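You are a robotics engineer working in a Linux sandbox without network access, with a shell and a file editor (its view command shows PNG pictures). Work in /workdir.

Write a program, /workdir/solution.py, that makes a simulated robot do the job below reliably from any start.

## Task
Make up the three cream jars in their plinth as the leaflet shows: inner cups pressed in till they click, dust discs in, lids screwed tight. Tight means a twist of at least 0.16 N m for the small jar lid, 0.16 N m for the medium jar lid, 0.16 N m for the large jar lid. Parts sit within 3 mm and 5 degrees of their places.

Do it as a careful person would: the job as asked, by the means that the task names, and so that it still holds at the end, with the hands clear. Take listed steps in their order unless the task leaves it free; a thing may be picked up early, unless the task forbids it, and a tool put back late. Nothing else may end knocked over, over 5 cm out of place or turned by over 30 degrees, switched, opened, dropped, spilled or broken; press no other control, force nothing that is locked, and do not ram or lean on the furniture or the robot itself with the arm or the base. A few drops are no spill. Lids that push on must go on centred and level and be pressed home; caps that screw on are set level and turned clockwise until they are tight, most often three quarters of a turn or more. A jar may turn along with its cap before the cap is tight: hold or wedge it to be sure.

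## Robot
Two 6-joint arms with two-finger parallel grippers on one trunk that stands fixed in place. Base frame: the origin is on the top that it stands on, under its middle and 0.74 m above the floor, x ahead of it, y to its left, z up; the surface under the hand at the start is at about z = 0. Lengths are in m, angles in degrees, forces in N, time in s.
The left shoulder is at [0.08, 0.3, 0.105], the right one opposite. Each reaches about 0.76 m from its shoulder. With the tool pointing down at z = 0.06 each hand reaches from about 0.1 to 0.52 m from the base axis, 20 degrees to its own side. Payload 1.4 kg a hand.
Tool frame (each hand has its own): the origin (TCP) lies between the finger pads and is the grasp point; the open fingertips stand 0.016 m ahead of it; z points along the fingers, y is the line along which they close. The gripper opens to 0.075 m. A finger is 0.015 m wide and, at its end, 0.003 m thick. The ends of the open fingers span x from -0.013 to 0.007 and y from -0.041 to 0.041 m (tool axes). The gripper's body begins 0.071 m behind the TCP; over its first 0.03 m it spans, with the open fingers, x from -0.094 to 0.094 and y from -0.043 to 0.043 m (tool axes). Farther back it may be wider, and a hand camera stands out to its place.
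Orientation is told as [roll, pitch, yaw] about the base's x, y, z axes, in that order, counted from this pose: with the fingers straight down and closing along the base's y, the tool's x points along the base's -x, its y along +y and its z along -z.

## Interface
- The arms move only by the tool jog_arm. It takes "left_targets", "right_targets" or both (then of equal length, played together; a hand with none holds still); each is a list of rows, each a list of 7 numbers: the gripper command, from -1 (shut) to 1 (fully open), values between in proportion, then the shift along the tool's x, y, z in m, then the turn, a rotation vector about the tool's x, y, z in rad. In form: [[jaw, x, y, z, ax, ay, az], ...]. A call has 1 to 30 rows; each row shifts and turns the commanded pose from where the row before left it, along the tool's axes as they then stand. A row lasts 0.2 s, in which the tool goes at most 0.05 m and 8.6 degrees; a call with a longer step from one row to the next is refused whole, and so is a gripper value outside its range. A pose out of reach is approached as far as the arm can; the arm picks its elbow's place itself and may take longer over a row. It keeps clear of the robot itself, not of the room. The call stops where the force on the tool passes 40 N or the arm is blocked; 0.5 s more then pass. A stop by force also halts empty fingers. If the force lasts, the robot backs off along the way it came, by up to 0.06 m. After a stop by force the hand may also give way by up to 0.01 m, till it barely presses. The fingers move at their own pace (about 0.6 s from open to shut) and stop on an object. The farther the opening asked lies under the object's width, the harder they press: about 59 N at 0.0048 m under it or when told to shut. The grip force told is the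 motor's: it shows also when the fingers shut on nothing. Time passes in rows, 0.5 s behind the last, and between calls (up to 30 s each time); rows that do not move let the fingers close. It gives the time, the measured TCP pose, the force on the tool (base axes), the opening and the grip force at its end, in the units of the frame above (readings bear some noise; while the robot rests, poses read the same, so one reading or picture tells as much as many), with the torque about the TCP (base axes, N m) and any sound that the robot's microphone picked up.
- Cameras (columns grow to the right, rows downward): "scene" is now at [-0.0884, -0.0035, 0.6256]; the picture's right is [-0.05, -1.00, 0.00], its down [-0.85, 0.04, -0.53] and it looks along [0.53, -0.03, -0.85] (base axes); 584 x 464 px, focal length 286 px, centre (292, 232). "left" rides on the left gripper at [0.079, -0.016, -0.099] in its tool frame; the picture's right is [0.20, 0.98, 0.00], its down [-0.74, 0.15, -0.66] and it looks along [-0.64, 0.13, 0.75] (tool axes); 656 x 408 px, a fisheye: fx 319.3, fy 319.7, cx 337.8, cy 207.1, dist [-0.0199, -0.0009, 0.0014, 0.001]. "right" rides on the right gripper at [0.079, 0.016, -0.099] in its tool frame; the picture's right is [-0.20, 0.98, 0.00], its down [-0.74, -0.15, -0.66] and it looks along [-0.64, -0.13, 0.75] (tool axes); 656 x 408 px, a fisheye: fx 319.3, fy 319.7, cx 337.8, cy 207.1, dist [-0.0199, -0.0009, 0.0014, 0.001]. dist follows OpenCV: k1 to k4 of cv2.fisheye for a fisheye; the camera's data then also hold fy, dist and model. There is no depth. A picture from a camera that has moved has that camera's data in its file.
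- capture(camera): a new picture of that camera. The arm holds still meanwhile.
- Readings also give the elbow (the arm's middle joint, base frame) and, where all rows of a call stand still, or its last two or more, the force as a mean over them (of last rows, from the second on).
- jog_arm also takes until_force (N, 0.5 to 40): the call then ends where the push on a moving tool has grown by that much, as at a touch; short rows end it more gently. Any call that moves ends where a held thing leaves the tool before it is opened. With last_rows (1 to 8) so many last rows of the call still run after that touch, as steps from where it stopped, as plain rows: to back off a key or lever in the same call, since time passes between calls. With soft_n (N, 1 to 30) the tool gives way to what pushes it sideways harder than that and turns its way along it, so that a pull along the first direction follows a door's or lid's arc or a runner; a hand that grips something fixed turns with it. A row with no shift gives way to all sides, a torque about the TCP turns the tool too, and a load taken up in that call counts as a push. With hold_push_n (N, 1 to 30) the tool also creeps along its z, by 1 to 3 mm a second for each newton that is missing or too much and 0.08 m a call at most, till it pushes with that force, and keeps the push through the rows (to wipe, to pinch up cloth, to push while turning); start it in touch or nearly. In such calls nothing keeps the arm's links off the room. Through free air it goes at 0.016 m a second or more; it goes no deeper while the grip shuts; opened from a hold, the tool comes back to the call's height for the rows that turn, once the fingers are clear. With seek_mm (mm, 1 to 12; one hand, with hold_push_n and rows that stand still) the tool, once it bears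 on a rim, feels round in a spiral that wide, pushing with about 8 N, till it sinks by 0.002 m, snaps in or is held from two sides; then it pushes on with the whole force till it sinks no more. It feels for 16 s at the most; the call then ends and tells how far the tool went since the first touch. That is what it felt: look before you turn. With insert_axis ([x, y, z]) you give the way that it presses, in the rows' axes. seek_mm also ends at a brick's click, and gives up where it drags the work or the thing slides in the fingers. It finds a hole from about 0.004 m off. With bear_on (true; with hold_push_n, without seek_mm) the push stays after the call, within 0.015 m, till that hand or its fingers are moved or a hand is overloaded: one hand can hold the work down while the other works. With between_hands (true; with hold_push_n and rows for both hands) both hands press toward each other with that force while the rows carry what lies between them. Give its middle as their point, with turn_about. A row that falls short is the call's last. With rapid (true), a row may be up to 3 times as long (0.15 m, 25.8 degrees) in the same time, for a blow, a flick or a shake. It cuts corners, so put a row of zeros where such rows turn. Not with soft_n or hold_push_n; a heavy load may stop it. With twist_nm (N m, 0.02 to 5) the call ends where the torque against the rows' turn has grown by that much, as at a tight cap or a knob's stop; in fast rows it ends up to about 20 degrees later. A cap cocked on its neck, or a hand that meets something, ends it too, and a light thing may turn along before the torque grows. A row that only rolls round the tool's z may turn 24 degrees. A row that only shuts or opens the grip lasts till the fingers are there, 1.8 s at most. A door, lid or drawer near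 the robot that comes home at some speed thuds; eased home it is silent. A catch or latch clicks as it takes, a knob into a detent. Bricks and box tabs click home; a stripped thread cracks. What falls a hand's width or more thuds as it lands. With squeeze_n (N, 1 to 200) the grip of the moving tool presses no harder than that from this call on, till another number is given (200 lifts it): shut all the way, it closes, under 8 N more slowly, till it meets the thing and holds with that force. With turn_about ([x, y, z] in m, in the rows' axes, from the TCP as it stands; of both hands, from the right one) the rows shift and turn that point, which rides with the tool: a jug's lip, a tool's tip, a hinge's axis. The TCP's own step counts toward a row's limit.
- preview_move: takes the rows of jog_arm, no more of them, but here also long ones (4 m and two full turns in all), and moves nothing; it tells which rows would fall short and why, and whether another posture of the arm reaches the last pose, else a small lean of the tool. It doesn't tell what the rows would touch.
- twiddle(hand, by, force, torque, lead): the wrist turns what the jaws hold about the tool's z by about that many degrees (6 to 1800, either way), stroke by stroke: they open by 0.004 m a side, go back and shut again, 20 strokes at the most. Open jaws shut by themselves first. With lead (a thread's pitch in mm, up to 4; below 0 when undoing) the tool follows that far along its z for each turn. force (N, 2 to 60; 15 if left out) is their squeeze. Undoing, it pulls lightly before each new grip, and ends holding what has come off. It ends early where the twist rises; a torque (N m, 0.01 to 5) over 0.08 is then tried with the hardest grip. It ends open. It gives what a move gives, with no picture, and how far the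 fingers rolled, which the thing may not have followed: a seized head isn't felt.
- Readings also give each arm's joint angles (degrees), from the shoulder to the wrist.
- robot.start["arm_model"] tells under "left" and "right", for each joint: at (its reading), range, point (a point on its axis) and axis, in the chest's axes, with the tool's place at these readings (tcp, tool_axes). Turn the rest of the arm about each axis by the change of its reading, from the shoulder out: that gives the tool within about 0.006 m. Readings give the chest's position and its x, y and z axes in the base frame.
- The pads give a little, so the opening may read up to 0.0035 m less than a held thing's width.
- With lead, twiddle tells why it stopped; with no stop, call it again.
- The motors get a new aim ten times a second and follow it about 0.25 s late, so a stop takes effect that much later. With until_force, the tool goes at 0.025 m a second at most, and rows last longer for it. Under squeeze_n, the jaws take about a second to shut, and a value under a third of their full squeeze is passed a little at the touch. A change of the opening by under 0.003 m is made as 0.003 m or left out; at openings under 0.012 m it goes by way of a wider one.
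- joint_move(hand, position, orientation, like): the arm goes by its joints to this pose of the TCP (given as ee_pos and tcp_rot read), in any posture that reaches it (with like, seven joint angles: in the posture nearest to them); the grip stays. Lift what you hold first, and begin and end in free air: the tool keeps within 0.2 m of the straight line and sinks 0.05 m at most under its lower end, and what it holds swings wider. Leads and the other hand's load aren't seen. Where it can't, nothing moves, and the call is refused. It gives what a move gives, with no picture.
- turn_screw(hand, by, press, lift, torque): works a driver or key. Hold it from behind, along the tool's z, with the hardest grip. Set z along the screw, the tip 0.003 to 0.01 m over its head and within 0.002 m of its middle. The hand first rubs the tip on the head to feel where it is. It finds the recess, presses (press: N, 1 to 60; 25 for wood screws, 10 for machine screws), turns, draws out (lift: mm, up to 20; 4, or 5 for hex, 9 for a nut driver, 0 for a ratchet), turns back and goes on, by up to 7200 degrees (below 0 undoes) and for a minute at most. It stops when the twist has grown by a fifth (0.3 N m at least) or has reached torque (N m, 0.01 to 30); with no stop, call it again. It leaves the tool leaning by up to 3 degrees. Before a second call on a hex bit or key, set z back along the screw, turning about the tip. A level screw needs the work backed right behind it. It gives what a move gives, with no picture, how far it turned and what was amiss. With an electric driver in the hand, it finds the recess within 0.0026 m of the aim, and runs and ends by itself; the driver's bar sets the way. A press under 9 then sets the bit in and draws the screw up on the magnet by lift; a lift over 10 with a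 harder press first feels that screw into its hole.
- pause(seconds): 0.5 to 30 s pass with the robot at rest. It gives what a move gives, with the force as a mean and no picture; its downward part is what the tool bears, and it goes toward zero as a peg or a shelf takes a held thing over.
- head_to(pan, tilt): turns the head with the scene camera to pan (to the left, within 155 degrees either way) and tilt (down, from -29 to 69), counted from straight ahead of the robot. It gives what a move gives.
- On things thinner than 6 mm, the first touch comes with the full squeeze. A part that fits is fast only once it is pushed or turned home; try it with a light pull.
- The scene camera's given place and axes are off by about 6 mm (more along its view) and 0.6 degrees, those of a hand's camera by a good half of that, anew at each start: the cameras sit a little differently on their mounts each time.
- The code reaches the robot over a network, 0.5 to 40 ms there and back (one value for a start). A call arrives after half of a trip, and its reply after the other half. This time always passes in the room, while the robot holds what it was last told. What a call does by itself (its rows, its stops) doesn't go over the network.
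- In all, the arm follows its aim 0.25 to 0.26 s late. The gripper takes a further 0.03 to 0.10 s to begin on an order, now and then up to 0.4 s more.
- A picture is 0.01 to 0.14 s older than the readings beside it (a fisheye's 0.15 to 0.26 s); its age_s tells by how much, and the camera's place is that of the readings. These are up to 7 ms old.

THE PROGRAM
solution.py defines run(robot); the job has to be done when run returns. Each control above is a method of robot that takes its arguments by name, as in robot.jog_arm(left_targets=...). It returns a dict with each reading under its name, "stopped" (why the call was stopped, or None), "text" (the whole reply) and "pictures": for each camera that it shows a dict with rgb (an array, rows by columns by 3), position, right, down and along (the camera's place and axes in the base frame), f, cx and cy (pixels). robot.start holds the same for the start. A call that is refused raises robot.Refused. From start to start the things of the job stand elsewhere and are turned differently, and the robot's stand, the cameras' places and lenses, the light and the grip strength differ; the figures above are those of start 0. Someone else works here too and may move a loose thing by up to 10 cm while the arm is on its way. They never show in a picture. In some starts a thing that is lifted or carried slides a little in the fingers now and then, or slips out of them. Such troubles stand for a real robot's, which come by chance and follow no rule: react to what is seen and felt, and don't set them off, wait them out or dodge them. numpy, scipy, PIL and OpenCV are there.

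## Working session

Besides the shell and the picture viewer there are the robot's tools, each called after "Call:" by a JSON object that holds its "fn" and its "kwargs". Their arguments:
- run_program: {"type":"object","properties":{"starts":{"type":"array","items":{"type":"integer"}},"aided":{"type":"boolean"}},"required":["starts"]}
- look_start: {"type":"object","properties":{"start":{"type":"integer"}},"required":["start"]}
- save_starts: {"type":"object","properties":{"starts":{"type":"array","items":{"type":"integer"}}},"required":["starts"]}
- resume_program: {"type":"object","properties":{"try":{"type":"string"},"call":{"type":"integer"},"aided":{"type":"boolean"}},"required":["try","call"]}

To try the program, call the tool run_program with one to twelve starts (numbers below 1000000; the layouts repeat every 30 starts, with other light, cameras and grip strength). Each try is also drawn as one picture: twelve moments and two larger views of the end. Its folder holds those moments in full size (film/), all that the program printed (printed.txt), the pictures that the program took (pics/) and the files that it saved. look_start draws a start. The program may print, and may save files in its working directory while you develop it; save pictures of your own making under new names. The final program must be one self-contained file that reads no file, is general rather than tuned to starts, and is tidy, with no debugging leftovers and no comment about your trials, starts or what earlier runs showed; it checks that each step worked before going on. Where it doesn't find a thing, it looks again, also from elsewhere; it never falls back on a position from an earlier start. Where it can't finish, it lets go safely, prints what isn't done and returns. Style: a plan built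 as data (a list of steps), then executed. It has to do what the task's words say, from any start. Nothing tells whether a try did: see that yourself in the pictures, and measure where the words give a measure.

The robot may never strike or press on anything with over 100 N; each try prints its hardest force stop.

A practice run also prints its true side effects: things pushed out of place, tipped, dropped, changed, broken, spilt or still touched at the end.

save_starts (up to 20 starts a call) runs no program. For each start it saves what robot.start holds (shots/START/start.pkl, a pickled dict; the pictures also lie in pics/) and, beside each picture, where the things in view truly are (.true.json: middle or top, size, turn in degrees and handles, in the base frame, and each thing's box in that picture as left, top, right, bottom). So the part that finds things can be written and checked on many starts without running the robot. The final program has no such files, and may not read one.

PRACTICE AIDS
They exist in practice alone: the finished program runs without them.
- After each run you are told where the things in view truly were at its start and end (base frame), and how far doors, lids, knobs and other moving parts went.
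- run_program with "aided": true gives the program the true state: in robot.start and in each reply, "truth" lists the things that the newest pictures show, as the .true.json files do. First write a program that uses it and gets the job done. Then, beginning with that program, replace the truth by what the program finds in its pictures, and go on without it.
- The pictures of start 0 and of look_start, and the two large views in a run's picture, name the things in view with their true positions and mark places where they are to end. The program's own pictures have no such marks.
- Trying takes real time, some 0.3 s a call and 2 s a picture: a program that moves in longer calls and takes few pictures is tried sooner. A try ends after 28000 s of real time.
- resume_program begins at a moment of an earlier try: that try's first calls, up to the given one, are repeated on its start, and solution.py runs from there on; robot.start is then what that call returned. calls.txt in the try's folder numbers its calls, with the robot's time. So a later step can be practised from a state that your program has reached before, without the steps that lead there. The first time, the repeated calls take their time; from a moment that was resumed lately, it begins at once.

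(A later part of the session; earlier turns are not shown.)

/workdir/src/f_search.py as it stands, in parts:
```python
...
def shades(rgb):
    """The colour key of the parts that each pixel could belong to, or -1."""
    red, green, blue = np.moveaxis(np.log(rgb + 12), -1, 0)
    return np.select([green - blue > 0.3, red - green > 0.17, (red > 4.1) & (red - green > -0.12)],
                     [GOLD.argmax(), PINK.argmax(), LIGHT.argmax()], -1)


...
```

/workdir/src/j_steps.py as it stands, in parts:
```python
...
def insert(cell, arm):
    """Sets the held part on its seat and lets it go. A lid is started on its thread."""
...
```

```bash
cd /workdir && cat src/j_steps.py; cat dev/trace.py
```

```text
from i_cell import *
# ---------------------------------------------------------------- the steps

PRESSES = (12, 18, 24, 28, 30, 30, 30, 30, 30)     # N, asked in turn of a press on a cup
ASIDES = 0.0014 * np.array([(0, 0, 0), (0, 0, 0), (1, 0, 0), (-1, 0, 0), (0, 1, 0), (0, -1, 0)])
SCREW_PUSH = 10                                    # N
TWIST = 0.26                                       # N m over the thread's own friction


def find_bench(cell):
    """Finds the plinth, and the parts roughly."""
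    bench, data = cell.bench, cell.robot.start["pictures"]["scene"]
    plinth = find_plinth(Picture(data, camera_pose(data)))
    for pan, pitch in ((0, 58), (0, 66), (20, 55), (-20, 55)):
        if plinth is None:
            cell.robot.head_to(pan=pan, tilt=pitch)
            plinth = find_plinth(cell.scene())
    if plinth is None:
        raise Trouble("the plinth is nowhere to be seen")
    bench.lay_out(plinth)
    find_leaflet(cell.scene(), bench)
    cell.overview()


def calibrate(cell, arm):
    """Learns where an arm's fingers and camera truly are."""
    fingers = arm.chain.finger_views or study_fingers(arm, cell.robot.start["pictures"][arm.side])
    for goal in calibration_poses(arm, cell.bench):
        if arm.leaned(goal) is not None:
            cell.go(arm, arm.leaned(goal))
            if not fingers:
                arm.take(cell.robot.pause(seconds=0.5))
                fingers = study_fingers(arm, cell.robot.capture(camera=arm.side)["pictures"][arm.side])
            snap(arm, cell.bench)
    if not fingers or len(arm.chain.views) < CALIBRATION_VIEWS / 2:
        raise Trouble("the hand camera does not make out the fingers and the plinth")


def sight_jar(picture, bench, jar):
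    """Finds where a jar stands in its pocket."""
    prior = near(bench.seat(jar), (0.001, 0.001, 0.0003), (0.3 * DEG, 0.3 * DEG, 2 * DEG))
    fit = picture.find(jar.shape, [bench.seat(jar)], 0.003, lambda _: prior, bench.things([jar]))
    if fit.support > 0.45 and fit.count > 20:
        jar.pose = fit.pose


def over_seat(cell, arm, yaw, rise, aside=(0, 0, 0)):
    """The tool's pose that holds its part so high over the seat, or None."""
    tool = shifted(tool_at_seat(cell.bench, arm.held, arm.grip, yaw, rise), aside)
    return arm.leaned(tool, carry(tool, arm.grip[:3, 3]))


def line_up(cell, arm, yaw):
    """Brings the held part a little over its entry, by what the hand camera shows of both."""
    bench, part = cell.bench, arm.held
    entry = ENTRY[part.kind](part)
    cell.go(arm, over_seat(cell, arm, yaw, entry + 0.022))
    for attempt in range(4):
        picture, seen = cell.see_hold(arm)
        if part.kind != "jar":
            sight_jar(picture, bench, bench.stack(part)[0])
        goal = over_seat(cell, arm, yaw, entry + 0.008)
        if not seen or goal is None or angle(arm.grip[:3, 2], -UP) > 10 * DEG:
            raise Trouble("it has slid askew in the fingers")
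        shift, turn = arm.miss(goal, arm.grip[:3, 3])
        if attempt and np.hypot(*shift[:2]) < 0.0015 and turn < 1.5 * DEG:
            return
        arm.glide(goal, 0.3)
        arm.settle(goal, 0.001, arm.grip[:3, 3], 0.002, tries=5)


def height_over_seat(bench, part, place):
    return place[2, 3] - bench.seat(part)[2, 3]


def lower(cell, arm, yaw, aside):
    """Lets the held part down in short steps, steering at each, then with a light push; tells whether it went in."""
    part = arm.held
    entry, heights = ENTRY[part.kind](part), [height_over_seat(cell.bench, part, arm.tool @ arm.grip)]
    slack = {"jar": 0.004, "cup": part.height - 0.016, "disc": 0.003, "lid": 0.0065}[part.kind]
    while heights[-1] > entry - 0.0055 and len(heights) < 24:
        stalled = len(heights) > 5 and heights[-6] < min(entry + 0.0045, heights[-1] + 0.001)
        goal = over_seat(cell, arm, yaw, heights[-1] - 0.0015, aside)
        if stalled or goal is None or arm.glide(goal)["stopped"]:
            break
        heights.append(height_over_seat(cell.bench, part, arm.tool @ arm.grip))
    if heights[-1] < entry - 0.002 or part.kind == "cup":
        arm.still(int(max(0, heights[-1]) / 0.002) + 3, hold_push_n=4, insert_axis=list(-arm.grip[:3, 2]))
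    arm.check_hold()
    return height_over_seat(cell.bench, part, arm.tool @ arm.grip) < slack


def sight_seated(cell, arm, part):
    """Looks at a part on its seat; gives how high over it and how tilted it is, or None."""
    bench, picture = cell.bench, snap(arm, cell.bench)
    seat = bench.seat(part)
    spins = [0.0]
    if part.kind == "disc":
        spins = np.arange(0, 180, 15) * DEG if part.pose is None else [bearing(seat[:3, :3].T @ part.pose[:3, 0])]
    guesses = [seat @ pose(rot(UP * spin), UP * rise) for spin in spins for rise in (0, 0.004)]
    fit = picture.find(part.shape, guesses, 0.004, lambda guess: near(guess, (0.002, 0.002, 0.004), 3 * DEG),
                       bench.things([part]))
    if fit.support < 0.4 or np.linalg.norm(fit.pose[:2, 3] - seat[:2, 3]) > 0.005:
        return None
    part.pose = fit.pose
    return height_over_seat(bench, part, fit.pose), tilt(fit.pose)


def sits_right(cell, arm, part):
    """Looks whether a part is on its seat."""
    seen = sight_seated(cell, arm, part)
    most = {"jar": 0.003, "cup": 0.016, "disc": 0.0035, "lid": 0.008}[part.kind]
    return seen is not None and seen[0] < most and seen[1] < 6 * DEG


def put_in(cell, part):
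    """Fetches a part and sets it on its seat, unless it has fallen there."""
    seat = cell.bench.seat(part)[:3, 3]
    arm = part.trace is not None and np.linalg.norm(part.trace[:2] - seat[:2]) < 0.03 and cell.look_over(seat)
    if not arm or not sits_right(cell, arm, part):
        arm = cell.fetch(part)
        insert(cell, arm)
        if not sits_right(cell, arm, part) and part.kind != "cup":
            raise Trouble("it does not sit right")
    part.home, part.trace = True, None
    if part.kind == "jar":
        part.pose = cell.bench.seat(part)


def insert(cell, arm):
    """Sets the held part on its seat and lets it go. A lid is started on its thread."""
    part, snaps = arm.held, arm.snaps
    for aside in ASIDES:
        option = seating(arm, cell.bench, part, arm.grip)
        if option is None:
            raise Trouble("its place is out of reach")
        line_up(cell, arm, option[1])
        if lower(cell, arm, option[1], arm.tool[:3, :3] @ aside):
            break
        arm.draw(backed(arm.tool, 0.015))
    else:
        raise Trouble("it does not go in")
    if part.kind == "lid":
        stroke(cell, arm, part)
        arm.ease()
    cell.release(arm)
    part.trace, part.clicked = part.middle, arm.snaps > snaps
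    arm.spread(OPEN)


def worker_for(cell, part, height):
    """The arm that best works upright over a part's jar, and the yaws at which it can."""
    bench, jar = cell.bench, cell.bench.stack(part)[0]
    options = [(arm, roll_range(arm, jar.pose[:3, 3], height)) for arm in cell.arms]
    arm, yaws = max(options, key=lambda option: len(option[1]) + 8 * (option[0] is cell.nearest_hand(jar.middle)))
    if len(yaws) < 6:
        raise Trouble("its place is out of reach")
    return arm, yaws


def press_home(cell, cup):
    """Presses on a cup's flange with the fingertips, harder and harder, till it clicks."""
    bench, jar = cell.bench, cell.bench.stack(cup)[0]
    top = bench.seat(cup)[2, 3] + cup.height
    arm, yaws = worker_for(cell, cup, top + TIP + 0.008)
    yaw = min(yaws[2:-2], key=lambda other: abs(wrap(other - yaw_of(arm.tool))))
    snaps = arm.snaps
    cell.go(arm, arm.leaned(over(jar.pose[:3, 3], yaw, cup.pose[2, 3] + cup.height + TIP + 0.02)))
    sight_jar(snap(arm, bench), bench, jar)
    arm.spread(2 * cup.half - 0.0175)
    goal = over(jar.pose[:3, 3], yaw, cup.pose[2, 3] + cup.height + TIP + 0.004)
    arm.glide(goal, 0.4)
    arm.settle(goal, 0.0007, UP * TIP)
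    arm.still(4, hold_push_n=6)
    for push in PRESSES[:2] if cup.clicked else PRESSES:
        arm.still(3, hold_push_n=push)
        if arm.snaps > snaps:
            break
    arm.ease()
    cup.clicked |= arm.snaps > snaps
    withdraw(arm, 0.012, 0.012)
    arm.spread(OPEN)
    sight_seated(cell, arm, cup)
    if not cup.clicked:
        raise Trouble("it has not clicked home")


def stroke(cell, arm, lid, step=5 * DEG, most=np.inf):
    """Turns the held lid clockwise as far as the wrist goes; gives the turn and whether the twist rose."""
    axis, start = cell.bench.stack(lid)[0].pose[:3, 3], arm.tool
    centred = shifted(start, (axis - carry(start, arm.grip[:3, 3])) * (1, 1, 0))
    reads = []
    for turn in np.arange(step, min(most, 230 * DEG), step):
        joints = arm.joints_for(turned(centred, rot(-UP * turn), axis))
        if arm.chain.room(joints) < JOINT_MARGIN:
            break
        reads.append(arm.chain.read(joints))
    before = arm.joints[5]
    stopped = bool(reads) and arm.follow(reads, hold_push_n=SCREW_PUSH, twist_nm=TWIST)["stopped"]
    return before - arm.joints[5], bool(stopped) and "torque" in stopped


def regrip(cell, arm, lid, yaw):
    """Rolls the open hand to a yaw round the lid and shuts it there."""
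    axis, height = cell.bench.stack(lid)[0].pose[:3, 3], lid.pose[2, 3] + lid.tips + TIP
    here = over(axis, yaw_of(arm.tool), height)
    arm.glide(here, 0.4)
    turn = wrap(yaw - arm.azimuth(axis)) - wrap(yaw_of(here) - arm.azimuth(axis))
    marks = [turned(here, rot(UP * turn * share), axis) for share in np.linspace(0, 1, 2 + int(abs(turn) / (7.5 * DEG)))[1:]]
    arm.follow([arm.chain.read(arm.joints_for(mark)) for mark in marks])
    arm.settle(marks[-1], 0.0008, UP * TIP, tries=6)
    arm.shut(lid.squeeze)
    if abs(arm.opening - lid.width) > 0.005:
        raise Trouble("the fingers did not shut on it")
    arm.grip = inverse(hold_pose(lid, 0.0))


def screw_tight(cell, lid):
    """Turns a lid stroke by stroke, pressing it down, till the twist rises with the lid on its seat."""
    bench, jar = cell.bench, cell.bench.stack(lid)[0]
    arm, yaws = worker_for(cell, lid, lid.pose[2, 3] + lid.tips + TIP + 0.002)
    yaw = min(yaws, key=lambda other: abs(wrap(other - yaw_of(arm.tool))))
    cell.go(arm, arm.leaned(over(jar.pose[:3, 3], yaw, lid.pose[2, 3] + lid.height + TIP + 0.016)))
    sight_jar(snap(arm, bench), bench, jar)
    arm.spread(lid.width + 0.016)
    tight, total = False, 0.0
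    try:
        arm.glide(over(jar.pose[:3, 3], yaw, lid.pose[2, 3] + lid.tips + TIP), 0.4)
        for _ in range(20):
            regrip(cell, arm, lid, yaws[0])
            turn, stopped = stroke(cell, arm, lid)
            for _ in range(6):
                if stopped and not tight:
                    more, stopped = stroke(cell, arm, lid, 2 * DEG)
                    turn, tight = turn + more, stopped and more < 20 * DEG
            arm.ease()
            arm.spread(lid.width + 0.016)
            total += turn
            lid.pose = shifted(lid.pose, -UP * np.clip(turn / (2 * np.pi) * 0.003, 0, max(0, height_over_seat(bench, lid, lid.pose))))
            if tight or total > 1000 * DEG:
                break
    finally:
        arm.spread(lid.width + 0.016)
        withdraw(arm, lid.height - lid.tips + 0.004)
    arm.spread(OPEN)
    seen = sight_seated(cell, arm, lid)
    if not tight or seen is None or seen[0] > 0.0028 or seen[1] > 5 * DEG:
        raise Trouble("it is not tight on its seat")


def clear_hands(cell):
    for arm in cell.arms:
        park(arm, cell.bench)


# ---------------------------------------------------------------- the plan

ATTEMPTS = 6
# Large parts go in first, so that none can fall into a wider jar; lids go on where fewest stand beside.
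LEAFLET_STEPS = [("jar", (2, 1, 0), [("put in the {}", put_in)]),
                 ("cup", (2, 1, 0), [("put in the {}", put_in), ("press the {} home", press_home)]),
                 ("disc", (2, 1, 0), [("put in the {}", put_in)]),
                 ("lid", (0, 1, 2), [("put on the {}", put_in), ("screw the {} tight", screw_tight)])]


@dataclass
class Step:
    name: str
    action: object
    arguments: tuple = ()
    needs: tuple = ()        # names of the steps that must be done first


def make_plan(cell):
    plan = [Step("find the plinth", find_bench)]
    plan += [Step(f"calibrate the {arm.side} arm", calibrate, (arm,), (plan[0].name,)) for arm in cell.arms]
    last = dict.fromkeys(range(len(SIZES)), tuple(step.name for step in plan))
    for kind, sizes, actions in LEAFLET_STEPS:
        for size, (words, action) in itertools.product(sizes, actions):
            part = cell.bench.parts[kind, size]
            plan.append(Step(words.format(part.name), action, (part,), last[size]))
            last[size] = (plan[-1].name,)
    return plan + [Step("take the hands clear", clear_hands)]


def carry_out(cell, step):
    """Tries a step until it has worked; tells whether it has."""
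    for attempt in range(ATTEMPTS):
        try:
            if attempt > 1 and step.needs:
                cell.check_plinth()
            step.action(cell, *step.arguments)
            return True
        except (Trouble, cell.robot.Refused) as trouble:
            print(f"{step.name}: {trouble}")
            cell.let_go()
    return False


def run(robot):
    cell, done = Cell(robot), set()
    plan = make_plan(cell)
    for step in plan:
        if done.issuperset(step.needs) and carry_out(cell, step):
            done.add(step.name)
    left = [step.name for step in plan if step.name not in done]
    print("Not done: " + "; ".join(left) if left else "All three jars are made up.")
# ======== development tracing (not part of the final program)
import time as _time, traceback as _tb, pickle as _pk, os as _os
np.set_printoptions(precision=1, suppress=True, linewidth=250)
_S = np.r_[[1e3] * 3, [1 / DEG] * 3]
_LOG = open('log.txt', 'w', buffering=1)
class _R:
    def __init__(s, robot, most=5000): s._r, s.n, s.most, s.start, s.Refused, s.truth, s.t = robot, 0, most, robot.start, robot.Refused, {}, 0
    def __getattr__(s, k):
        f = getattr(s._r, k)
        def g(*a, **kw):
            s.n += 1
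            if s.n > s.most or _time.time() - _T0 > 3600: raise SystemExit('too many calls')
            r = f(*a, **kw); s.t = r.get('time', s.t); s.last = r['text']
            s.truth.update({t['name']: t for t in r.get('truth') or []})
            ex = [l for l in r['text'].split('\n') if l.startswith('heard')]
            if r.get('stopped') or ex: _L('   !', k, (r.get('stopped') or '')[:75], ex, {a: b for a, b in kw.items() if 'targets' not in a})
            return r
        return g
def _L(*a): print(_rb.n, '%.0f' % _rb.t, *a, file=_LOG)
def _wrap(name, after, owner=None):
    old = getattr(owner, name) if owner else globals()[name]
    def new(*a, **k):
        try: r = old(*a, **k)
        except Trouble as e: _L(' ', name, 'TROUBLE', e); raise
        after(r, *a, **k); return r
    setattr(owner, name, new) if owner else globals().__setitem__(name, new)
def _st(arm):
    r, s = arm.reply, arm.side
    return f"{s[0]} p{arm.tool[:3, 3] * 1e3} q6 {arm.joints[5] / DEG:.0f} room {arm.chain.room(arm.joints) / DEG:.0f} F{r.get(s + '_mean force') or r[s + '_ft_force']} M{r[s + '_moment'][2]} w{arm.opening * 1e3:.1f}"
def _pp(p): return p.name + (' None' if p.pose is None else f' {p.middle * 1e3} t{tilt(p.pose) / DEG:.0f}')
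def _tt(p):
    t = _rb.truth.get(p.name)
    return '' if not t else f" TRUE {np.array(t['centre']) * 1e3} t{t['tilt']} y{t['yaw']} {t['foot_top_z']}"
_last = {}
_find = Picture.find
def _f(s, shape, *a, **k):
    r = _find(s, shape, *a, **k); _last[id(PLINTH if isinstance(shape, Group) else shape)] = r; _last['pic'] = s; return r
Picture.find = _f
def _sup(shape): r = _last.get(id(shape)); return '' if r is None else f's{r.support:.2f}/{r.count}'
def _show(shape, name):
    pic, fit = _last['pic'], _last[id(shape)]
    im = cv2.resize(np.uint8(pic.rgb), None, fx=2, fy=2, interpolation=cv2.INTER_CUBIC)
    pic.blockers = pic.blockers[:1]
    for p in pic.edges(shape, fit.pose)[1]: cv2.circle(im, tuple(np.int32(((p + .5) * 2 - .5) * 8)), 6, (0, 255, 255), -1, cv2.LINE_AA, 3)
    cv2.imwrite(f'v{_rb.n:04d}_{name}.jpg', im[..., ::-1])
_wrap('survey', lambda r, pic, b, loose, *a: _L('  survey', [p.name[0] + p.kind for p in r], 'none', [p.name[0] + p.kind for p in loose if p.pose is None]))
_wrap('overview', lambda r, c: _L(' overview', '; '.join(_pp(p) for p in c.bench.loose() if not p.sure)), Cell)
_wrap('choose', lambda r, c, p, s, *x: _L('  choose', _pp(p), [a.side for a in s], r and (r.arm.side, 'pitch %.0f' % (angle(r.hold[:3, 2], -UP) / DEG), r.opening)), Cell)
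_wrap('poise', lambda r, c, p, g: _L('  poise', r, _pp(p), _sup(p.shape), _tt(p)), Cell)
_wrap('allows', lambda r, a, g: r or _L('  DISALLOWED', a.side, g[:3, 3] * 1e3, _rb.last[:200]), Arm)
_wrap('make_room', lambda r, c, p: _L('  MADE ROOM'), Cell)
_wrap('shut', lambda r, a, s: _L('  shut', _st(a)), Arm)
_wrap('settle', lambda r, a, g, w, pt=(0, 0, 0), *x, **k: r or _L('  unsettled', a.miss(g, pt)[0] * 1e3, '%.1f' % (a.miss(g)[1] / DEG)), Arm)
_wrap('study_grip', lambda r, a, pic: (_L('  grip', r, _sup(a.held.shape), a.grip[:3, 3] * 1e3, a.grip[:2, 2] / DEG, 'w%.1f' % (a.opening * 1e3)), _last[id(a.held.shape)].support < .55 and _show(a.held.shape, 'grip')))
_wrap('sight_jar', lambda r, pic, b, j: _L('  jar', _sup(j.shape), pose_step(inverse(b.seat(j)) @ j.pose) * _S))
_wrap('anchor', lambda r, a, b, *x: _L('   plinth', _sup(PLINTH), 'views', len(a.chain.views), pose_step(inverse(b.plinth) @ a.trim @ b.plinth) * _S))
_wrap('move_plinth', lambda r, b, p: _L('  PLINTH MOVED', p[:3, 3] * 1e3, bearing(p[:3, 0]) / DEG), Bench)
_wrap('line_up', lambda r, c, a, y: _L('  lined', (a.tool @ a.grip)[:3, 3] * 1e3 - c.bench.seat(a.held)[:3, 3] * 1e3, 'tilt %.1f' % (tilt(a.tool @ a.grip) / DEG), _st(a)))
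_wrap('lower', lambda r, c, a, y, k: _L('  lower', r, a.held.kind, k * 1e3, (a.tool @ a.grip)[:3, 3] * 1e3 - c.bench.seat(a.held)[:3, 3] * 1e3, _st(a)))
_wrap('sight_seated', lambda r, c, a, p: (_L('  seated', p.kind, (p.pose[:2, 3] - c.bench.seat(p)[:2, 3]) * 1e3 if r else None, r and 'h%.1f t%.1f' % (r[0] * 1e3, r[1] / DEG), _sup(p.shape), _tt(p)), _last[id(p.shape)].support < .55 and _show(p.shape, 'seated')))
_wrap('stroke', lambda r, c, a, l, *x, **k: _L('  stroke %.0f' % (r[0] / DEG), r[1], _st(a), 'off', (a.tool[:2, 3] - c.bench.stack(l)[0].pose[:2, 3]) * 1e3))
_wrap('set_down', lambda r, c, a, t: _L('  set down', _st(a)), Cell)
_wrap('calibrate', lambda r, c, a: _L(' errors', a.chain.errors[:6] * _S, a.chain.errors[6:12] / DEG, a.chain.errors[12:] * _S))
_wrap('study_fingers', lambda r, a, d: _L(' fingers', r, _sup(hand_shape(round(a.opening, 4)))))
_still = Arm.still
def _s(a, n, **k):
    r = _still(a, n, **k)
    if k.get('hold_push_n', 0) > 6: _L('  push', k['hold_push_n'], _st(a))
    return r
Arm.still = _s
_wrap('ease', lambda r, a: _L('  eased', _st(a)), Arm)
_wrap('release', lambda r, c, a, *x: _L('  released', _st(a)), Cell)
_wrap('lose', lambda r, a: None, Arm)
_wrap('take', lambda r, c, p, g: None, Cell)
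_carry = carry_out
def carry_out(cell, step):
    _L('STEP', step.name); r = _carry(cell, step); _L('DONE' if r else 'FAILED', step.name, 'real %.0f' % (_time.time() - _T0)); return r
_run = run
def run(robot):
    global _rb, _T0
    _T0 = _time.time(); _rb = _R(robot)
    try: _run(_rb)
    except BaseException: _tb.print_exc(file=_LOG); print(_tb.format_exc()[-600:])
    print('calls', _rb.n, 'time %.0f' % _rb.t, 'real %.0f' % (_time.time() - _T0))
```

```bash
cd /workdir && cat dev/lg.sh dev/pic.py dev/mont.py; ls runs | tail -14; dev/lg.sh 021_start2 425 450 220; echo ......; dev/lg.sh 021_start2 590 660 220; python3 dev/pic.py 021_start2 438 598 600
```

```text
#!/bin/bash
# lg.sh run from to [width]: a log between two call numbers, without the plinth lines
awk -v a=$2 -v b=$3 '$1>=a && $1<=b' /workdir/runs/$1/log.txt | grep -v "   plinth" | cut -c1-${4:-170}
"pic.py run call...: the picture files of these capture calls"
import sys,glob,os
d='/workdir/runs/'+sys.argv[1]
caps=[int(l.split()[0]) for l in open(d+'/calls.txt') if 'capture' in l]
files=sorted((f for f in glob.glob(d+'/pics/*.png') if not os.path.basename(f).startswith('000')),key=lambda f:int(os.path.basename(f).split('_')[0]))
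if len(files)!=len(caps): print('count differs',len(files),len(caps),file=sys.stderr)
print(*[files[max(i for i,c in enumerate(caps) if c<=int(a))] for a in sys.argv[2:]])
import sys,cv2,numpy as np
cols=int(sys.argv[1]);x0,y0,x1,y1=map(int,sys.argv[2].split(','));k=float(sys.argv[3])
T=[]
for f in sys.argv[4:]:
    im=cv2.imread(f);s=im.shape[1]//656 or 1
    t=cv2.resize(im[y0*s:y1*s,x0*s:x1*s],None,fx=k/s,fy=k/s,interpolation=cv2.INTER_AREA if k<s else cv2.INTER_CUBIC)
    cv2.putText(t,f.split('/')[-1][:-4],(3,14),0,.5,(255,255,255),1);T.append(t)
while len(T)%cols:T.append(T[0]*0)
cv2.imwrite('/tmp/m.png',np.vstack([np.hstack(T[i:i+cols]) for i in range(0,len(T),cols)]))
019_start6
020_start0
021_start0
021_start10
021_start12
021_start19
021_start2
021_start22
021_start24
021_start28
021_start3
021_start5
021_start6
021_start7
425 518   push 18 l p[357.9  79.4  78.6] q6 -1 room 19 F[2.31, -2.21, 13.24] M-0.03 w24.0
426 519    ! jog_arm  ['heard: snap'] {'hold_push_n': 24}
426 519   push 24 l p[358.1  79.2  77.3] q6 -1 room 20 F[1.87, -1.87, 16.95] M0.01 w24.0
427 522   eased l p[358.   79.3  78.5] q6 -1 room 19 F[-2.2, 1.31, 6.45] M-0.01 w24.0
434 527   seated cup [-0.5  0.1] h0.5 t0.1 s0.88/98  TRUE [347.  79.  45.] t0 y79.0 [0.028, 0.062]
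434 527 DONE press the small inner cup home real 629
434 527 STEP put in the large dust disc
434 527   choose large dust disc [ 369.7 -209.5   17.4] t2 ['right'] ('right', 'pitch 0', 0.020499999999999997)
438 540   survey ['ldisc', 'slid'] none []
438 540   choose large dust disc [ 372.  -207.7   15.6] t0 ['right'] ('right', 'pitch 0', 0.020499999999999997)
442 544   poise True large dust disc [ 371.8 -207.9   15.5] t0 s0.91/89  TRUE [ 361. -209.   16.] t0 y-79.0 [0.008, 0.024]
448 554   shut r p[ 371.8 -207.3   32.3] q6 73 room 34 F[-1.14, 0.44, 2.28] M0.02 w2.4
......
591 701   released l p[358.7  78.7 115.3] q6 -3 room 5 F[-4.7, 3.6, -3.2] M-0.01 w14.4
594 704   seated disc [-1.   0.5] h0.7 t0.8 s0.76/78  TRUE [347.  80.  64.] t0 y141.0 [0.056, 0.072]
594 704 DONE put in the small dust disc real 810
594 704 STEP put on the small jar lid
594 704   choose small jar lid [ 204.5 -238.3   16.6] t17 ['left'] ('right', 'pitch 0', 0.06)
598 714   survey [] none ['slid']
600 719  overview small jar lid None; medium jar lid [ 536.6 -370.5   13. ] t1; large jar lid [ 399.1 -422.6   13.1] t2
604 727   survey [] none ['slid']
608 740   survey [] none ['slid']
612 750   survey [] none ['slid']
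615 755   survey [] none ['slid']
618 760   survey [] none ['slid']
621 765   survey [] none ['slid']
625 778   survey [] none ['slid']
629 790   survey [] none ['slid']
632 795   survey [] none ['slid']
635 799   survey [] none ['slid']
638 803   survey [] none ['slid']
642 809   survey ['mlid', 'llid'] none ['slid']
645 814   survey ['llid'] none ['slid']
648 819   survey [] none ['slid']
651 824   survey [] none ['slid']
655 837   survey [] none ['slid']
659 849   survey [] none ['slid']
/workdir/runs/021_start2/pics/481_right.png /workdir/runs/021_start2/pics/647_right.png /workdir/runs/021_start2/pics/649_scene.png
```

```bash
cd /workdir && python3 - <<'E'
import cv2,numpy as np
d='runs/021_start2/pics/'
a,b,c=[cv2.imread(d+f) for f in ('481_right.png','647_right.png','649_scene.png')]
c=cv2.resize(c,None,fx=1312/584,fy=1312/584,interpolation=cv2.INTER_CUBIC)
cv2.imwrite('/tmp/m.png',np.vstack([np.hstack([a,b]),c]))
E
tail -12 runs/021_start2/log.txt | cut -c1-200; ls runs/021_start2
```

```text
943 1298   eased r p[356.4 -81.   84.7] q6 -100 room 18 F[-1.67, -1.59, 4.55] M0.08 w57.1
950 1311   shut r p[358.  -80.5  85. ] q6 110 room 8 F[0.75, 1.06, -0.06] M-0.02 w57.0
951 1316    ! jog_arm stopped in row 19 (right hand): the torque grew by the amount asked; the co [] {'hold_push_n': 10, 'twist_nm': 0.26}
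951 1316   stroke 83 True r p[356.  -80.3  84.5] q6 27 room 19 F[1.8, 1.6, 3.3] M-0.01 w57.0 off [-2.2 -0. ]
952 1318    ! jog_arm stopped in row 4 (right hand): the torque grew by the amount asked; the com [] {'hold_push_n': 10, 'twist_nm': 0.26}
952 1318   stroke 2 True r p[355.8 -80.4  84.8] q6 25 room 19 F[-1.1, 0.4, 0.1] M0.05 w57.0 off [-2.3 -0.2]
953 1321   eased r p[356.  -80.3  84.5] q6 25 room 19 F[1.45, 1.11, 2.52] M0.01 w57.0
961 1327    plinth s0.74/64 views 24 [-0.1 -0.5  0.4  0.1  0.   0. ]
961 1327   seated lid [-0.1  0.6] h0.5 t0.6 s0.84/62  TRUE [348. -80.  72.] t0 y70.0 [0.06, 0.085]
961 1327 DONE screw the large jar lid tight real 1548
961 1327 STEP take the hands clear
963 1335 DONE take the hands clear real 1553
calls.txt
film
film.png
log.txt
pics
printed.txt
solution.py
v0572_grip.jpg
```

View /tmp/m.png

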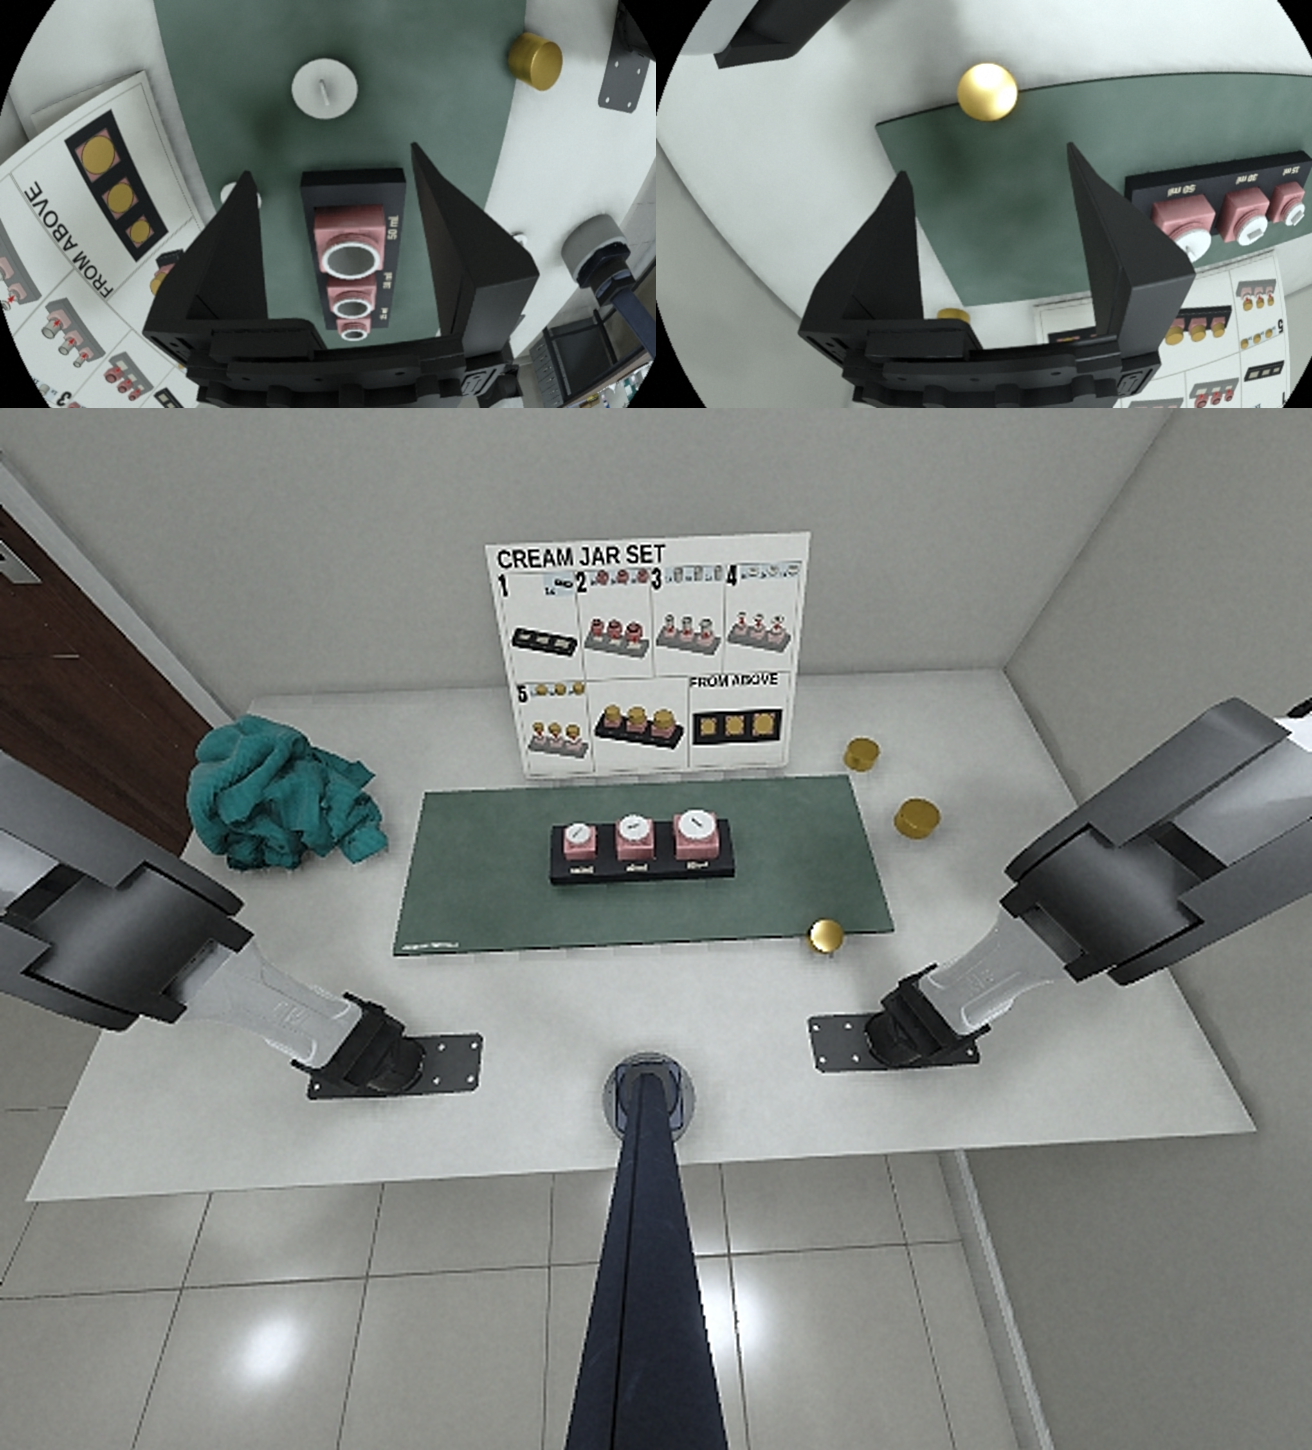

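```bash
cd /workdir && python3 - <<'E'
import cv2,numpy as np,sys
sys.path.insert(0,'src')
from f_search import *
np.set_printoptions(linewidth=250,precision=2,suppress=True)
d='runs/021_start2/pics/'
b=cv2.imread(d+'647_right.png')[...,::-1].astype(np.float32)
print(b[92,298:365:3].T)
l=np.log(b[92,298:365:3]+12);print(l[:,1]-l[:,2]);print(l[:,0]-l[:,1])
for row in shades(b[58:126:3,298:365:2]): print(''.join('LPG.'[v] for v in row))
c=cv2.imread(d+'649_scene.png')[...,::-1].astype(np.float32)
for row in shades(c[224:247,356:380]): print(''.join('LPG.'[v] for v in row))
E
cat runs/021_start2/pics/647_right.json | head -50; ls dev
```

```text
[[111. 141. 165. 169. 179. 188. 200. 215. 227. 236. 241. 246. 252. 255. 254. 255. 254. 254. 255. 255. 255. 151.  64.]
 [116. 131. 145. 148. 157. 165. 179. 198. 212. 225. 231. 241. 249. 254. 254. 255. 254. 254. 255. 255. 255. 146.  63.]
 [110.  93.  78.  81.  90.  96. 106. 120. 132. 144. 153. 166. 180. 197. 216. 239. 253. 254. 255. 255. 253. 113.  41.]]
[0.05 0.31 0.56 0.54 0.5  0.49 0.48 0.46 0.44 0.42 0.39 0.35 0.31 0.24 0.15 0.06 0.   0.   0.   0.   0.01 0.23 0.35]
[-0.04  0.07  0.12  0.12  0.12  0.12  0.1   0.08  0.06  0.05  0.04  0.02  0.01  0.    0.    0.    0.    0.    0.    0.    0.    0.03  0.01]
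LLLLLLLLLLLLLLLLLLLLLLLLLLLLLLLLLL
LLLLLLLLLLLLLLLLLLLLLLLLLLLLLLLLLL
LLLLLLLLLLLLLLLLLLLLLLLLLLLLLLLLLL
LLLLLLLLLLLLLLLLLLLLLLLLLLLLLLLLLL
LLLLLLLGGLLLLLLLLLLLLLLLLLGLLLLLLL
LLLLLGGGGLLLLLLLLLLLLLLLLLGGGLLLLL
LLLLGGGGGLLLLLLLLLLLLLLLLLLGGGLLLL
LLLGGGGGGLLLLLLLLLLLLLLLLLLGGGLLLL
LLLGGGGGGGLLLLLLLLLLLLLLLLLLLLGLLL
LLGGGGGGGGGLLLLLLLLLLLLLLLLLLLLLLL
LLGGGGGGGGGGGLLLLLLLLLLLLLLLLLLLLL
LLGGGGGGGGGGGGGGGLLLLLLLLLLLLLLLGG
LLGGGGGGGGGGGGGGGGGGLLLLLLLLLLLLGL
LLGGGGGGGGGGGGGGGGGGLLLLLLLLLLLLGL
LLGGGGGGGGGGGGGGGGGGLLLLLLLLLLLLGL
..GGGGGGGGGGGGGGGGGGLLLLLLLLLLLGLL
...GGGGGGGGGGGGGGGGGLLLLLLLLLLGGLL
....GGGGGGGGGGGGGGGGGLLLLLLLLGGLL.
.....GGGGGGGGGGGGGGGGGGGGGGGGLLL..
.......GGGGGGGGGGGGGGGGGGGGGLL....
.........GGGGGGGGGGGGGGGGLLL......
............LGGGGGGGGGL...........
..................................
........................
........................
.....L..LLLLL...........
.......LLGGGGLL.........
....LLLGLLLGGGGGL.......
....LLGLLLGGGGGGGL......
....LGLLLLGGGGGGGGL.....
...LL.LLLGGGGGGGGGGL....
..LLGLLLLGGGGGGGGGGL....
.LLGGLLLLGGGGGGGGGGG....
.LLGGLLLGGGGGGGGGGGGLLLL
LLLGGLLGGGGGGGGGGGGLLLLL
LLLGGLLGGGGGGGGGGGGLLLLL
LLLLGGLLLGGGGGGGGGGLLLLL
LLLLGGLLLLGGGGGGGGGLLLLL
LLLLGGGLLLLGGGGGGGLLLLLL
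LLLLLGGGLLLGGGGGGLLLLLLL
LLLLLLLGGGLLLGGLLLLLLLLL
LLLLLLLLLGGGGLLLLLLLLLLL
LLLLLLLLLLLLLLLLLLLLLLLL
LLLLLLLLLLLLLLLLLLLLLLLL
LLLLLLLLLLLLLLLLLLLLLLLL
LLLLLLLLLLLLLLLLLLLLLLLL
{"position": [0.1162, -0.2167, 0.2316], "right": [0.2527, 0.9673, 0.0204], "down": [0.7199, -0.202, 0.664], "along": [0.6464, -0.1532, -0.7474], "f": 319.3, "cx": 337.8, "cy": 207.1, "fy": 319.7, "dist": [-0.0199, -0.0009, 0.0014, 0.001], "model": "fisheye", "age_s": 0.219}__pycache__
ba.py
c1.py
c2.py
cal.pkl
chains.pkl
ck_lid0.pkl
ck_lid1.pkl
ck_lid2.pkl
dims.py
exp_preview.py
f1.py
f2.py
f3.py
f_eyes_old.py
fing.npy
fit0.py
fit1.py
fr.py
g1.py
g2.py
h1.py
k1.py
k2.py
kin.py
lg.sh
lib0.py
m1.py
m2.py
mont.py
pic.py
s0.py
s1.py
s2.py
s3.py
s4.py
stats.py
sub.py
t1.py
t2.py
trace.py
v1.py
v2.py
x.py
```

```bash
cd /workdir && dev/lg.sh 021_start28 440 500 230; sed -n '452,478p' runs/021_start28/calls.txt | cut -c1-260
```

```text
445 544   shut r p[453.6  -3.7  33. ] q6 -5 room 11 F[1.32, 1.1, 2.59] M0.03 w2.4
449 547   grip True s0.48/24 [ 1.2 -0.2 24.9] [-7.7 -0.7] w2.4
457 553   grip False s0.17/9 [ 1.2 -0.2 24.9] [-7.7 -0.7] w2.4
457 553   survey [] none []
471 564    ! jog_arm  ['heard: thud'] {}
476 568   released r p[467.5   3.  151.3] q6 -5 room -16 F[-2.1, -1.4, -4.7] M0.04 w18.3
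476 568   set down r p[467.5   3.  151.3] q6 -5 room -16 F[-2.1, -1.4, -4.7] M0.04 w18.3
476 568   choose large dust disc [474.5   8.8  16. ] t0 ['right', 'left'] ('right', 'pitch 16', 0.020499999999999997)
480 571   survey ['mdisc'] none ['ldisc']
482 579  overview large dust disc [525.5 292.6  14.3] t144; small jar lid [ 515.5 -231.    15.9] t9; medium jar lid [ 393.  -351.8   16.5] t8; large jar lid None
482 579   choose large dust disc [525.5 292.6  14.3] t144 ['right', 'left'] None
485 587   survey [] none ['ldisc', 'llid']
487 593  overview large dust disc [481.1  35.1  15.7] t22; small jar lid [ 515.6 -230.9   16.1] t10; medium jar lid [ 392.9 -351.8   16.5] t8; large jar lid None
487 593   choose large dust disc [481.1  35.1  15.7] t22 ['right', 'left'] None
490 602   survey ['mdisc'] none ['ldisc', 'llid']
492 608  overview large dust disc [482.6  35.1  14.5] t21; small jar lid [ 515.4 -231.    16.1] t9; medium jar lid [ 393.  -351.9   16.3] t8; large jar lid None
492 608   choose large dust disc [482.6  35.1  14.5] t21 ['right', 'left'] None
495 618   survey ['mdisc'] none ['ldisc', 'llid']
498 623   survey [] none ['ldisc', 'llid']
452 549.8 s jog_arm
453 550.9 s jog_arm
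454 551.6 s jog_arm
455 552.3 s jog_arm
456 553.3 s pause
457 553.3 s capture
458 554.4 s jog_arm
459 555.1 s jog_arm
460 555.8 s jog_arm
461 556.6 s jog_arm
462 557.4 s jog_arm
463 558.1 s jog_arm
464 558.8 s jog_arm
465 559.5 s jog_arm
466 560.2 s jog_arm
467 560.9 s jog_arm
468 561.6 s jog_arm
469 562.3 s jog_arm
470 563.0 s jog_arm
471 564.2 s jog_arm
472 565.1 s jog_arm
473 565.8 s jog_arm
474 566.5 s jog_arm
475 567.2 s jog_arm
476 567.9 s jog_arm
477 569.0 s jog_arm
478 570.3 s jog_arm
```

```bash
cd /workdir && grep -h "DISALLOWED" runs/021_start24/log.txt | cut -c1-330 | head -14; grep -c DISALLOWED runs/021_start*/log.txt; cat dev/h1.py | head -60; cat dev/exp_preview.py
```

```text
587 684   DISALLOWED right [  88.6 -171.5   23.5] right hand would fall short: row 4, 5, 6 (row 4: the arm would meet the robot's body; short by 0.016 m and 1.0 degrees; no clear posture reaches the last pose from here)
588 684   DISALLOWED right [  88.6 -171.5   23.5] right hand would fall short: row 3, 4, 5, 6 (row 3: the arm would meet the robot's body; short by 0.02 m and 30.0 degrees; no clear posture reaches the last pose from here)
595 706   DISALLOWED left [  89.  -172.5   23.9] left hand would fall short: row 5, 6 (row 5: the arm would meet the robot's body; short by 0.024 m and 2.0 degrees; no clear posture reaches the last pose from here)
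596 706   DISALLOWED left [  90.8 -171.9   24. ] left hand would fall short: row 6 (row 6: the arm would meet the robot's body; short by 0.037 m and 33.0 degrees; no clear posture reaches the last pose from here)
603 728   DISALLOWED right [  87.1 -170.8   23.9] right hand would fall short: row 4, 5, 6 (row 4: the arm would meet the robot's body; short by 0.015 m and 4.0 degrees; no clear posture reaches the last pose from here)
604 728   DISALLOWED right [  93.8 -174.7   24.1] right hand would fall short: row 4, 5, 6 (row 4: the arm would meet the robot's body; short by 0.017 m and 4.0 degrees; no clear posture reaches the last pose from here)
605 728   DISALLOWED right [  93.8 -174.7   24.1] right hand would fall short: row 3, 4, 5, 6 (row 3: the arm would meet the robot's body; short by 0.017 m and 24.0 degrees; no clear posture reaches the last pose from here)
612 750   DISALLOWED left [  84.7 -170.8   24.9] left hand would fall short: row 4, 5, 6 (row 4: the arm would meet the robot's body; short by 0.027 m and 4.0 degrees; no clear posture reaches the last pose from here)
613 750   DISALLOWED left [  93.7 -172.6   26. ] left hand would fall short: row 6 (row 6: the arm would meet the robot's body; short by 0.034 m and 26.0 degrees; no clear posture reaches the last pose from here)
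619 766   DISALLOWED right [  87.2 -168.8   26.8] right hand would fall short: row 4, 5, 6 (row 4: the arm would meet the robot's body; short by 0.01 m and 2.0 degrees; no clear posture reaches the last pose from here)
624 778   DISALLOWED right [  90.  -169.6   23.1] right hand would fall short: row 4, 5, 6 (row 4: the arm would meet the robot's body; short by 0.014 m and 1.0 degrees; no clear posture reaches the last pose from here)
625 778   DISALLOWED right [  90.  -169.6   23.1] right hand would fall short: row 3, 4, 5, 6 (row 3: the arm would meet the robot's body; short by 0.019 m and 28.0 degrees; no clear posture reaches the last pose from here)
632 799   DISALLOWED left [  90.1 -171.9   23.8] left hand would fall short: row 4, 5, 6 (row 4: the arm would meet the robot's body; short by 0.01 m and 0.0 degrees; no clear posture reaches the last pose from here)
633 799   DISALLOWED left [  90.7 -170.7   24.4] left hand would fall short: row 5, 6 (row 5: the arm would meet the robot's body; short by 0.009 m and 11.0 degrees; no clear posture reaches the last pose from here)
runs/021_start0/log.txt:0
runs/021_start10/log.txt:3
runs/021_start12/log.txt:0
runs/021_start19/log.txt:0
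runs/021_start2/log.txt:0
runs/021_start22/log.txt:1
runs/021_start24/log.txt:58
runs/021_start28/log.txt:0
runs/021_start3/log.txt:1
runs/021_start5/log.txt:0
runs/021_start6/log.txt:0
runs/021_start7/log.txt:0
"plans every part's way to its seat from the true places; 'fall' makes parts lie at random"
import sys,pickle,json,time;sys.path.insert(0,'/workdir/src')
from j_steps import *
np.set_printoptions(precision=0,suppress=True)
class Rb: pass
def setup(s):
    rb=Rb(); rb.start=pickle.load(open(f'/workdir/shots/{s}/start.pkl','rb'))
    th={}
    for c in ('left','right','scene'): th.update({t['name']:t for t in json.load(open(f'/workdir/shots/{s}/pics/000_{c}.true.json'))['things']})
    cell=Cell(rb); b=cell.bench
    b.lay_out(pose(p=(*th['jar plinth']['centre'][:2],PLINTH_TOP)))
    d=rb.start['pictures']['scene']; f=find_leaflet(Picture(d,camera_pose(d)),b); t=th['cream jar leaflet']
    cell.note='leaf s%.2f b%.2f %s %.0f'%(f.support,f.breadth,(f.pose[:2,3]-t['centre'][:2]+[.096,0])*1e3,bearing(f.pose[:3,0])/DEG-t['yaw']-90)
    for p in b.parts.values():
        t=th.get(p.name)
        if not t: continue
        c=np.array(t['centre']); o=b.off_board(c); ax=int(o.argmax()); out=np.eye(3)[ax]*np.sign(carry(inverse(b.board),c)[ax])
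        p.pose=landed(b,p,rot(np.cross(UP,out)*t['tilt']*DEG)@rot(UP*t['yaw']*DEG),c); p.sure=True
    return cell
def plan(cell,p):
    b=cell.bench; seaters=cell.seaters(p); way=[]
    for _ in range(6):
        g=cell.choose(p,seaters)
        if g is None: return way+['NO GRASP t%.0f %s'%(tilt(p.pose)/DEG,p.middle*1e3)]
        a=g.arm; way.append('%s%.0f'%(a.side[0],angle(g.hold[:3,2],-UP)/DEG))
        if lookout(a,p.middle,yaw_of(p.pose@g.hold)) is None: way.append('NO LOOKOUT')
        a.joints=a.joints_for(p.pose@g.hold); a.held,a.grip,a.span,p.pose=p,inverse(g.settled),g.span,None
        if a in seaters and g.direct: a.held=None; return way
        try: tool=cell.spot_for(a,a if a in seaters else seaters[0])
        except Trouble: a.held=None; return way+['NO SPOT']
        up=nearly(a,shifted(tool,UP*.07),carry(tool,a.grip[:3,3]))
        if up is None or aloft(a,up) is None: way.append('NO ALOFT')
        place=tool@a.grip; a.held=None; t=tilt(place)/DEG; z=place[:3,2]
        way.append('>%.0f'%t); p.pose=come_to_rest(b,p,place)
    return way+['ENDLESS']
rng=np.random.default_rng(int(sys.argv[2])); fall=len(sys.argv)>3
for s in range(int(sys.argv[1]),30,2):
    cell=setup(s); b=cell.bench; out=[]; t0=time.time()
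    for kind,sizes,_ in LEAFLET_STEPS:
        for size in sizes:
            p=b.parts[kind,size]; cell.shunned.clear()
            if p.pose is not None:
                if fall and rng.random()<.3:
                    ax=heading(rng.uniform(0,7)); t=155 if kind=='disc' else rng.choice([90,180])
                    p.pose=landed(b,p,rot(ax*t*DEG)@rot(UP*bearing(ax)),p.middle); w=[f'[{t}]']+plan(cell,p)
                else: w=[] if fall else plan(cell,p)
                if len(w)>(3 if not fall else 6) or any(x[0] in 'NE' for x in w): out.append(p.name[0]+kind+' '+' '.join(w))
            p.pose=b.seat(p); p.home=True
    print(s,'%.0fs'%(time.time()-t0),'' if fall else cell.note,'; '.join(out),flush=True)
import pickle, time
def run(robot):
    arm = Arm(robot, 'right'); bench = Bench()
    travel(arm, bench, over(arm.base + 0.25 * heading(0), 0, 0.14))
    out = []
    for z in (0.012, 0.04, 0.075, 0.134):
        for lean in (-24, -12, 0, 12):
            for yaw in range(-120, 121, 20):
                marks = []
                for r in np.arange(0.25, 0.055, -0.01):
                    g = over(arm.base + r * heading(0), yaw * DEG, z)
                    marks.append(turned(g, rot(np.cross(heading(0), UP) * lean * DEG), g[:3, 3]))
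                rows = [[1, *map(float, pose_step(inverse(a) @ b))] for a, b in zip([arm.read] + marks, marks)]
                t = time.time()
                try: text = robot.preview_move(right_targets=rows)
                except robot.Refused as e: text = {'text': 'REFUSED ' + str(e)}
                out.append((z, lean, yaw, {k: v for k, v in text.items() if k != 'pictures'}, time.time() - t))
    pickle.dump(out, open('preview.pkl', 'wb'))
    print(out[30])
```

```bash
cd /workdir && cat build.py && cat > dev/exp_text.py <<'E'
def run(robot):
    print(robot.start['text'][:1500])
    print({k: v for k, v in robot.start.items() if k not in ('pictures', 'text', 'truth', 'arm_model')})
    for rows in ([[-1, 0, 0, 0, 0, 0, 0]] * 2, [[-1, 0.01, 0, 0, 0, 0, 0]] * 4, [[-1, 0.01, 0, 0, 0, 0, 0]] * 4):
        r = robot.jog_arm(right_targets=rows)
        print('-----', r['stopped'], [l for l in r['text'].split('\n') if not l.startswith('left')])
E
cp dev/exp_text.py solution.py
```

```text
"build.py [dev]: joins src/*.py into solution.py; dev appends the tracing wrapper"
import sys,glob,re
parts=[re.sub(r'^from [a-z]_\w+ import \*\n','\n',open(f).read()).strip('\n') for f in sorted(glob.glob('/workdir/src/?_*.py'))]
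text='\n\n\n'.join(parts)+'\n'
if len(sys.argv)>1: text+='\n\n'+open('/workdir/dev/trace.py').read()
open('/workdir/solution.py','w').write(text);compile(text,'solution.py','exec');print(text.count('\n'),'lines')
```

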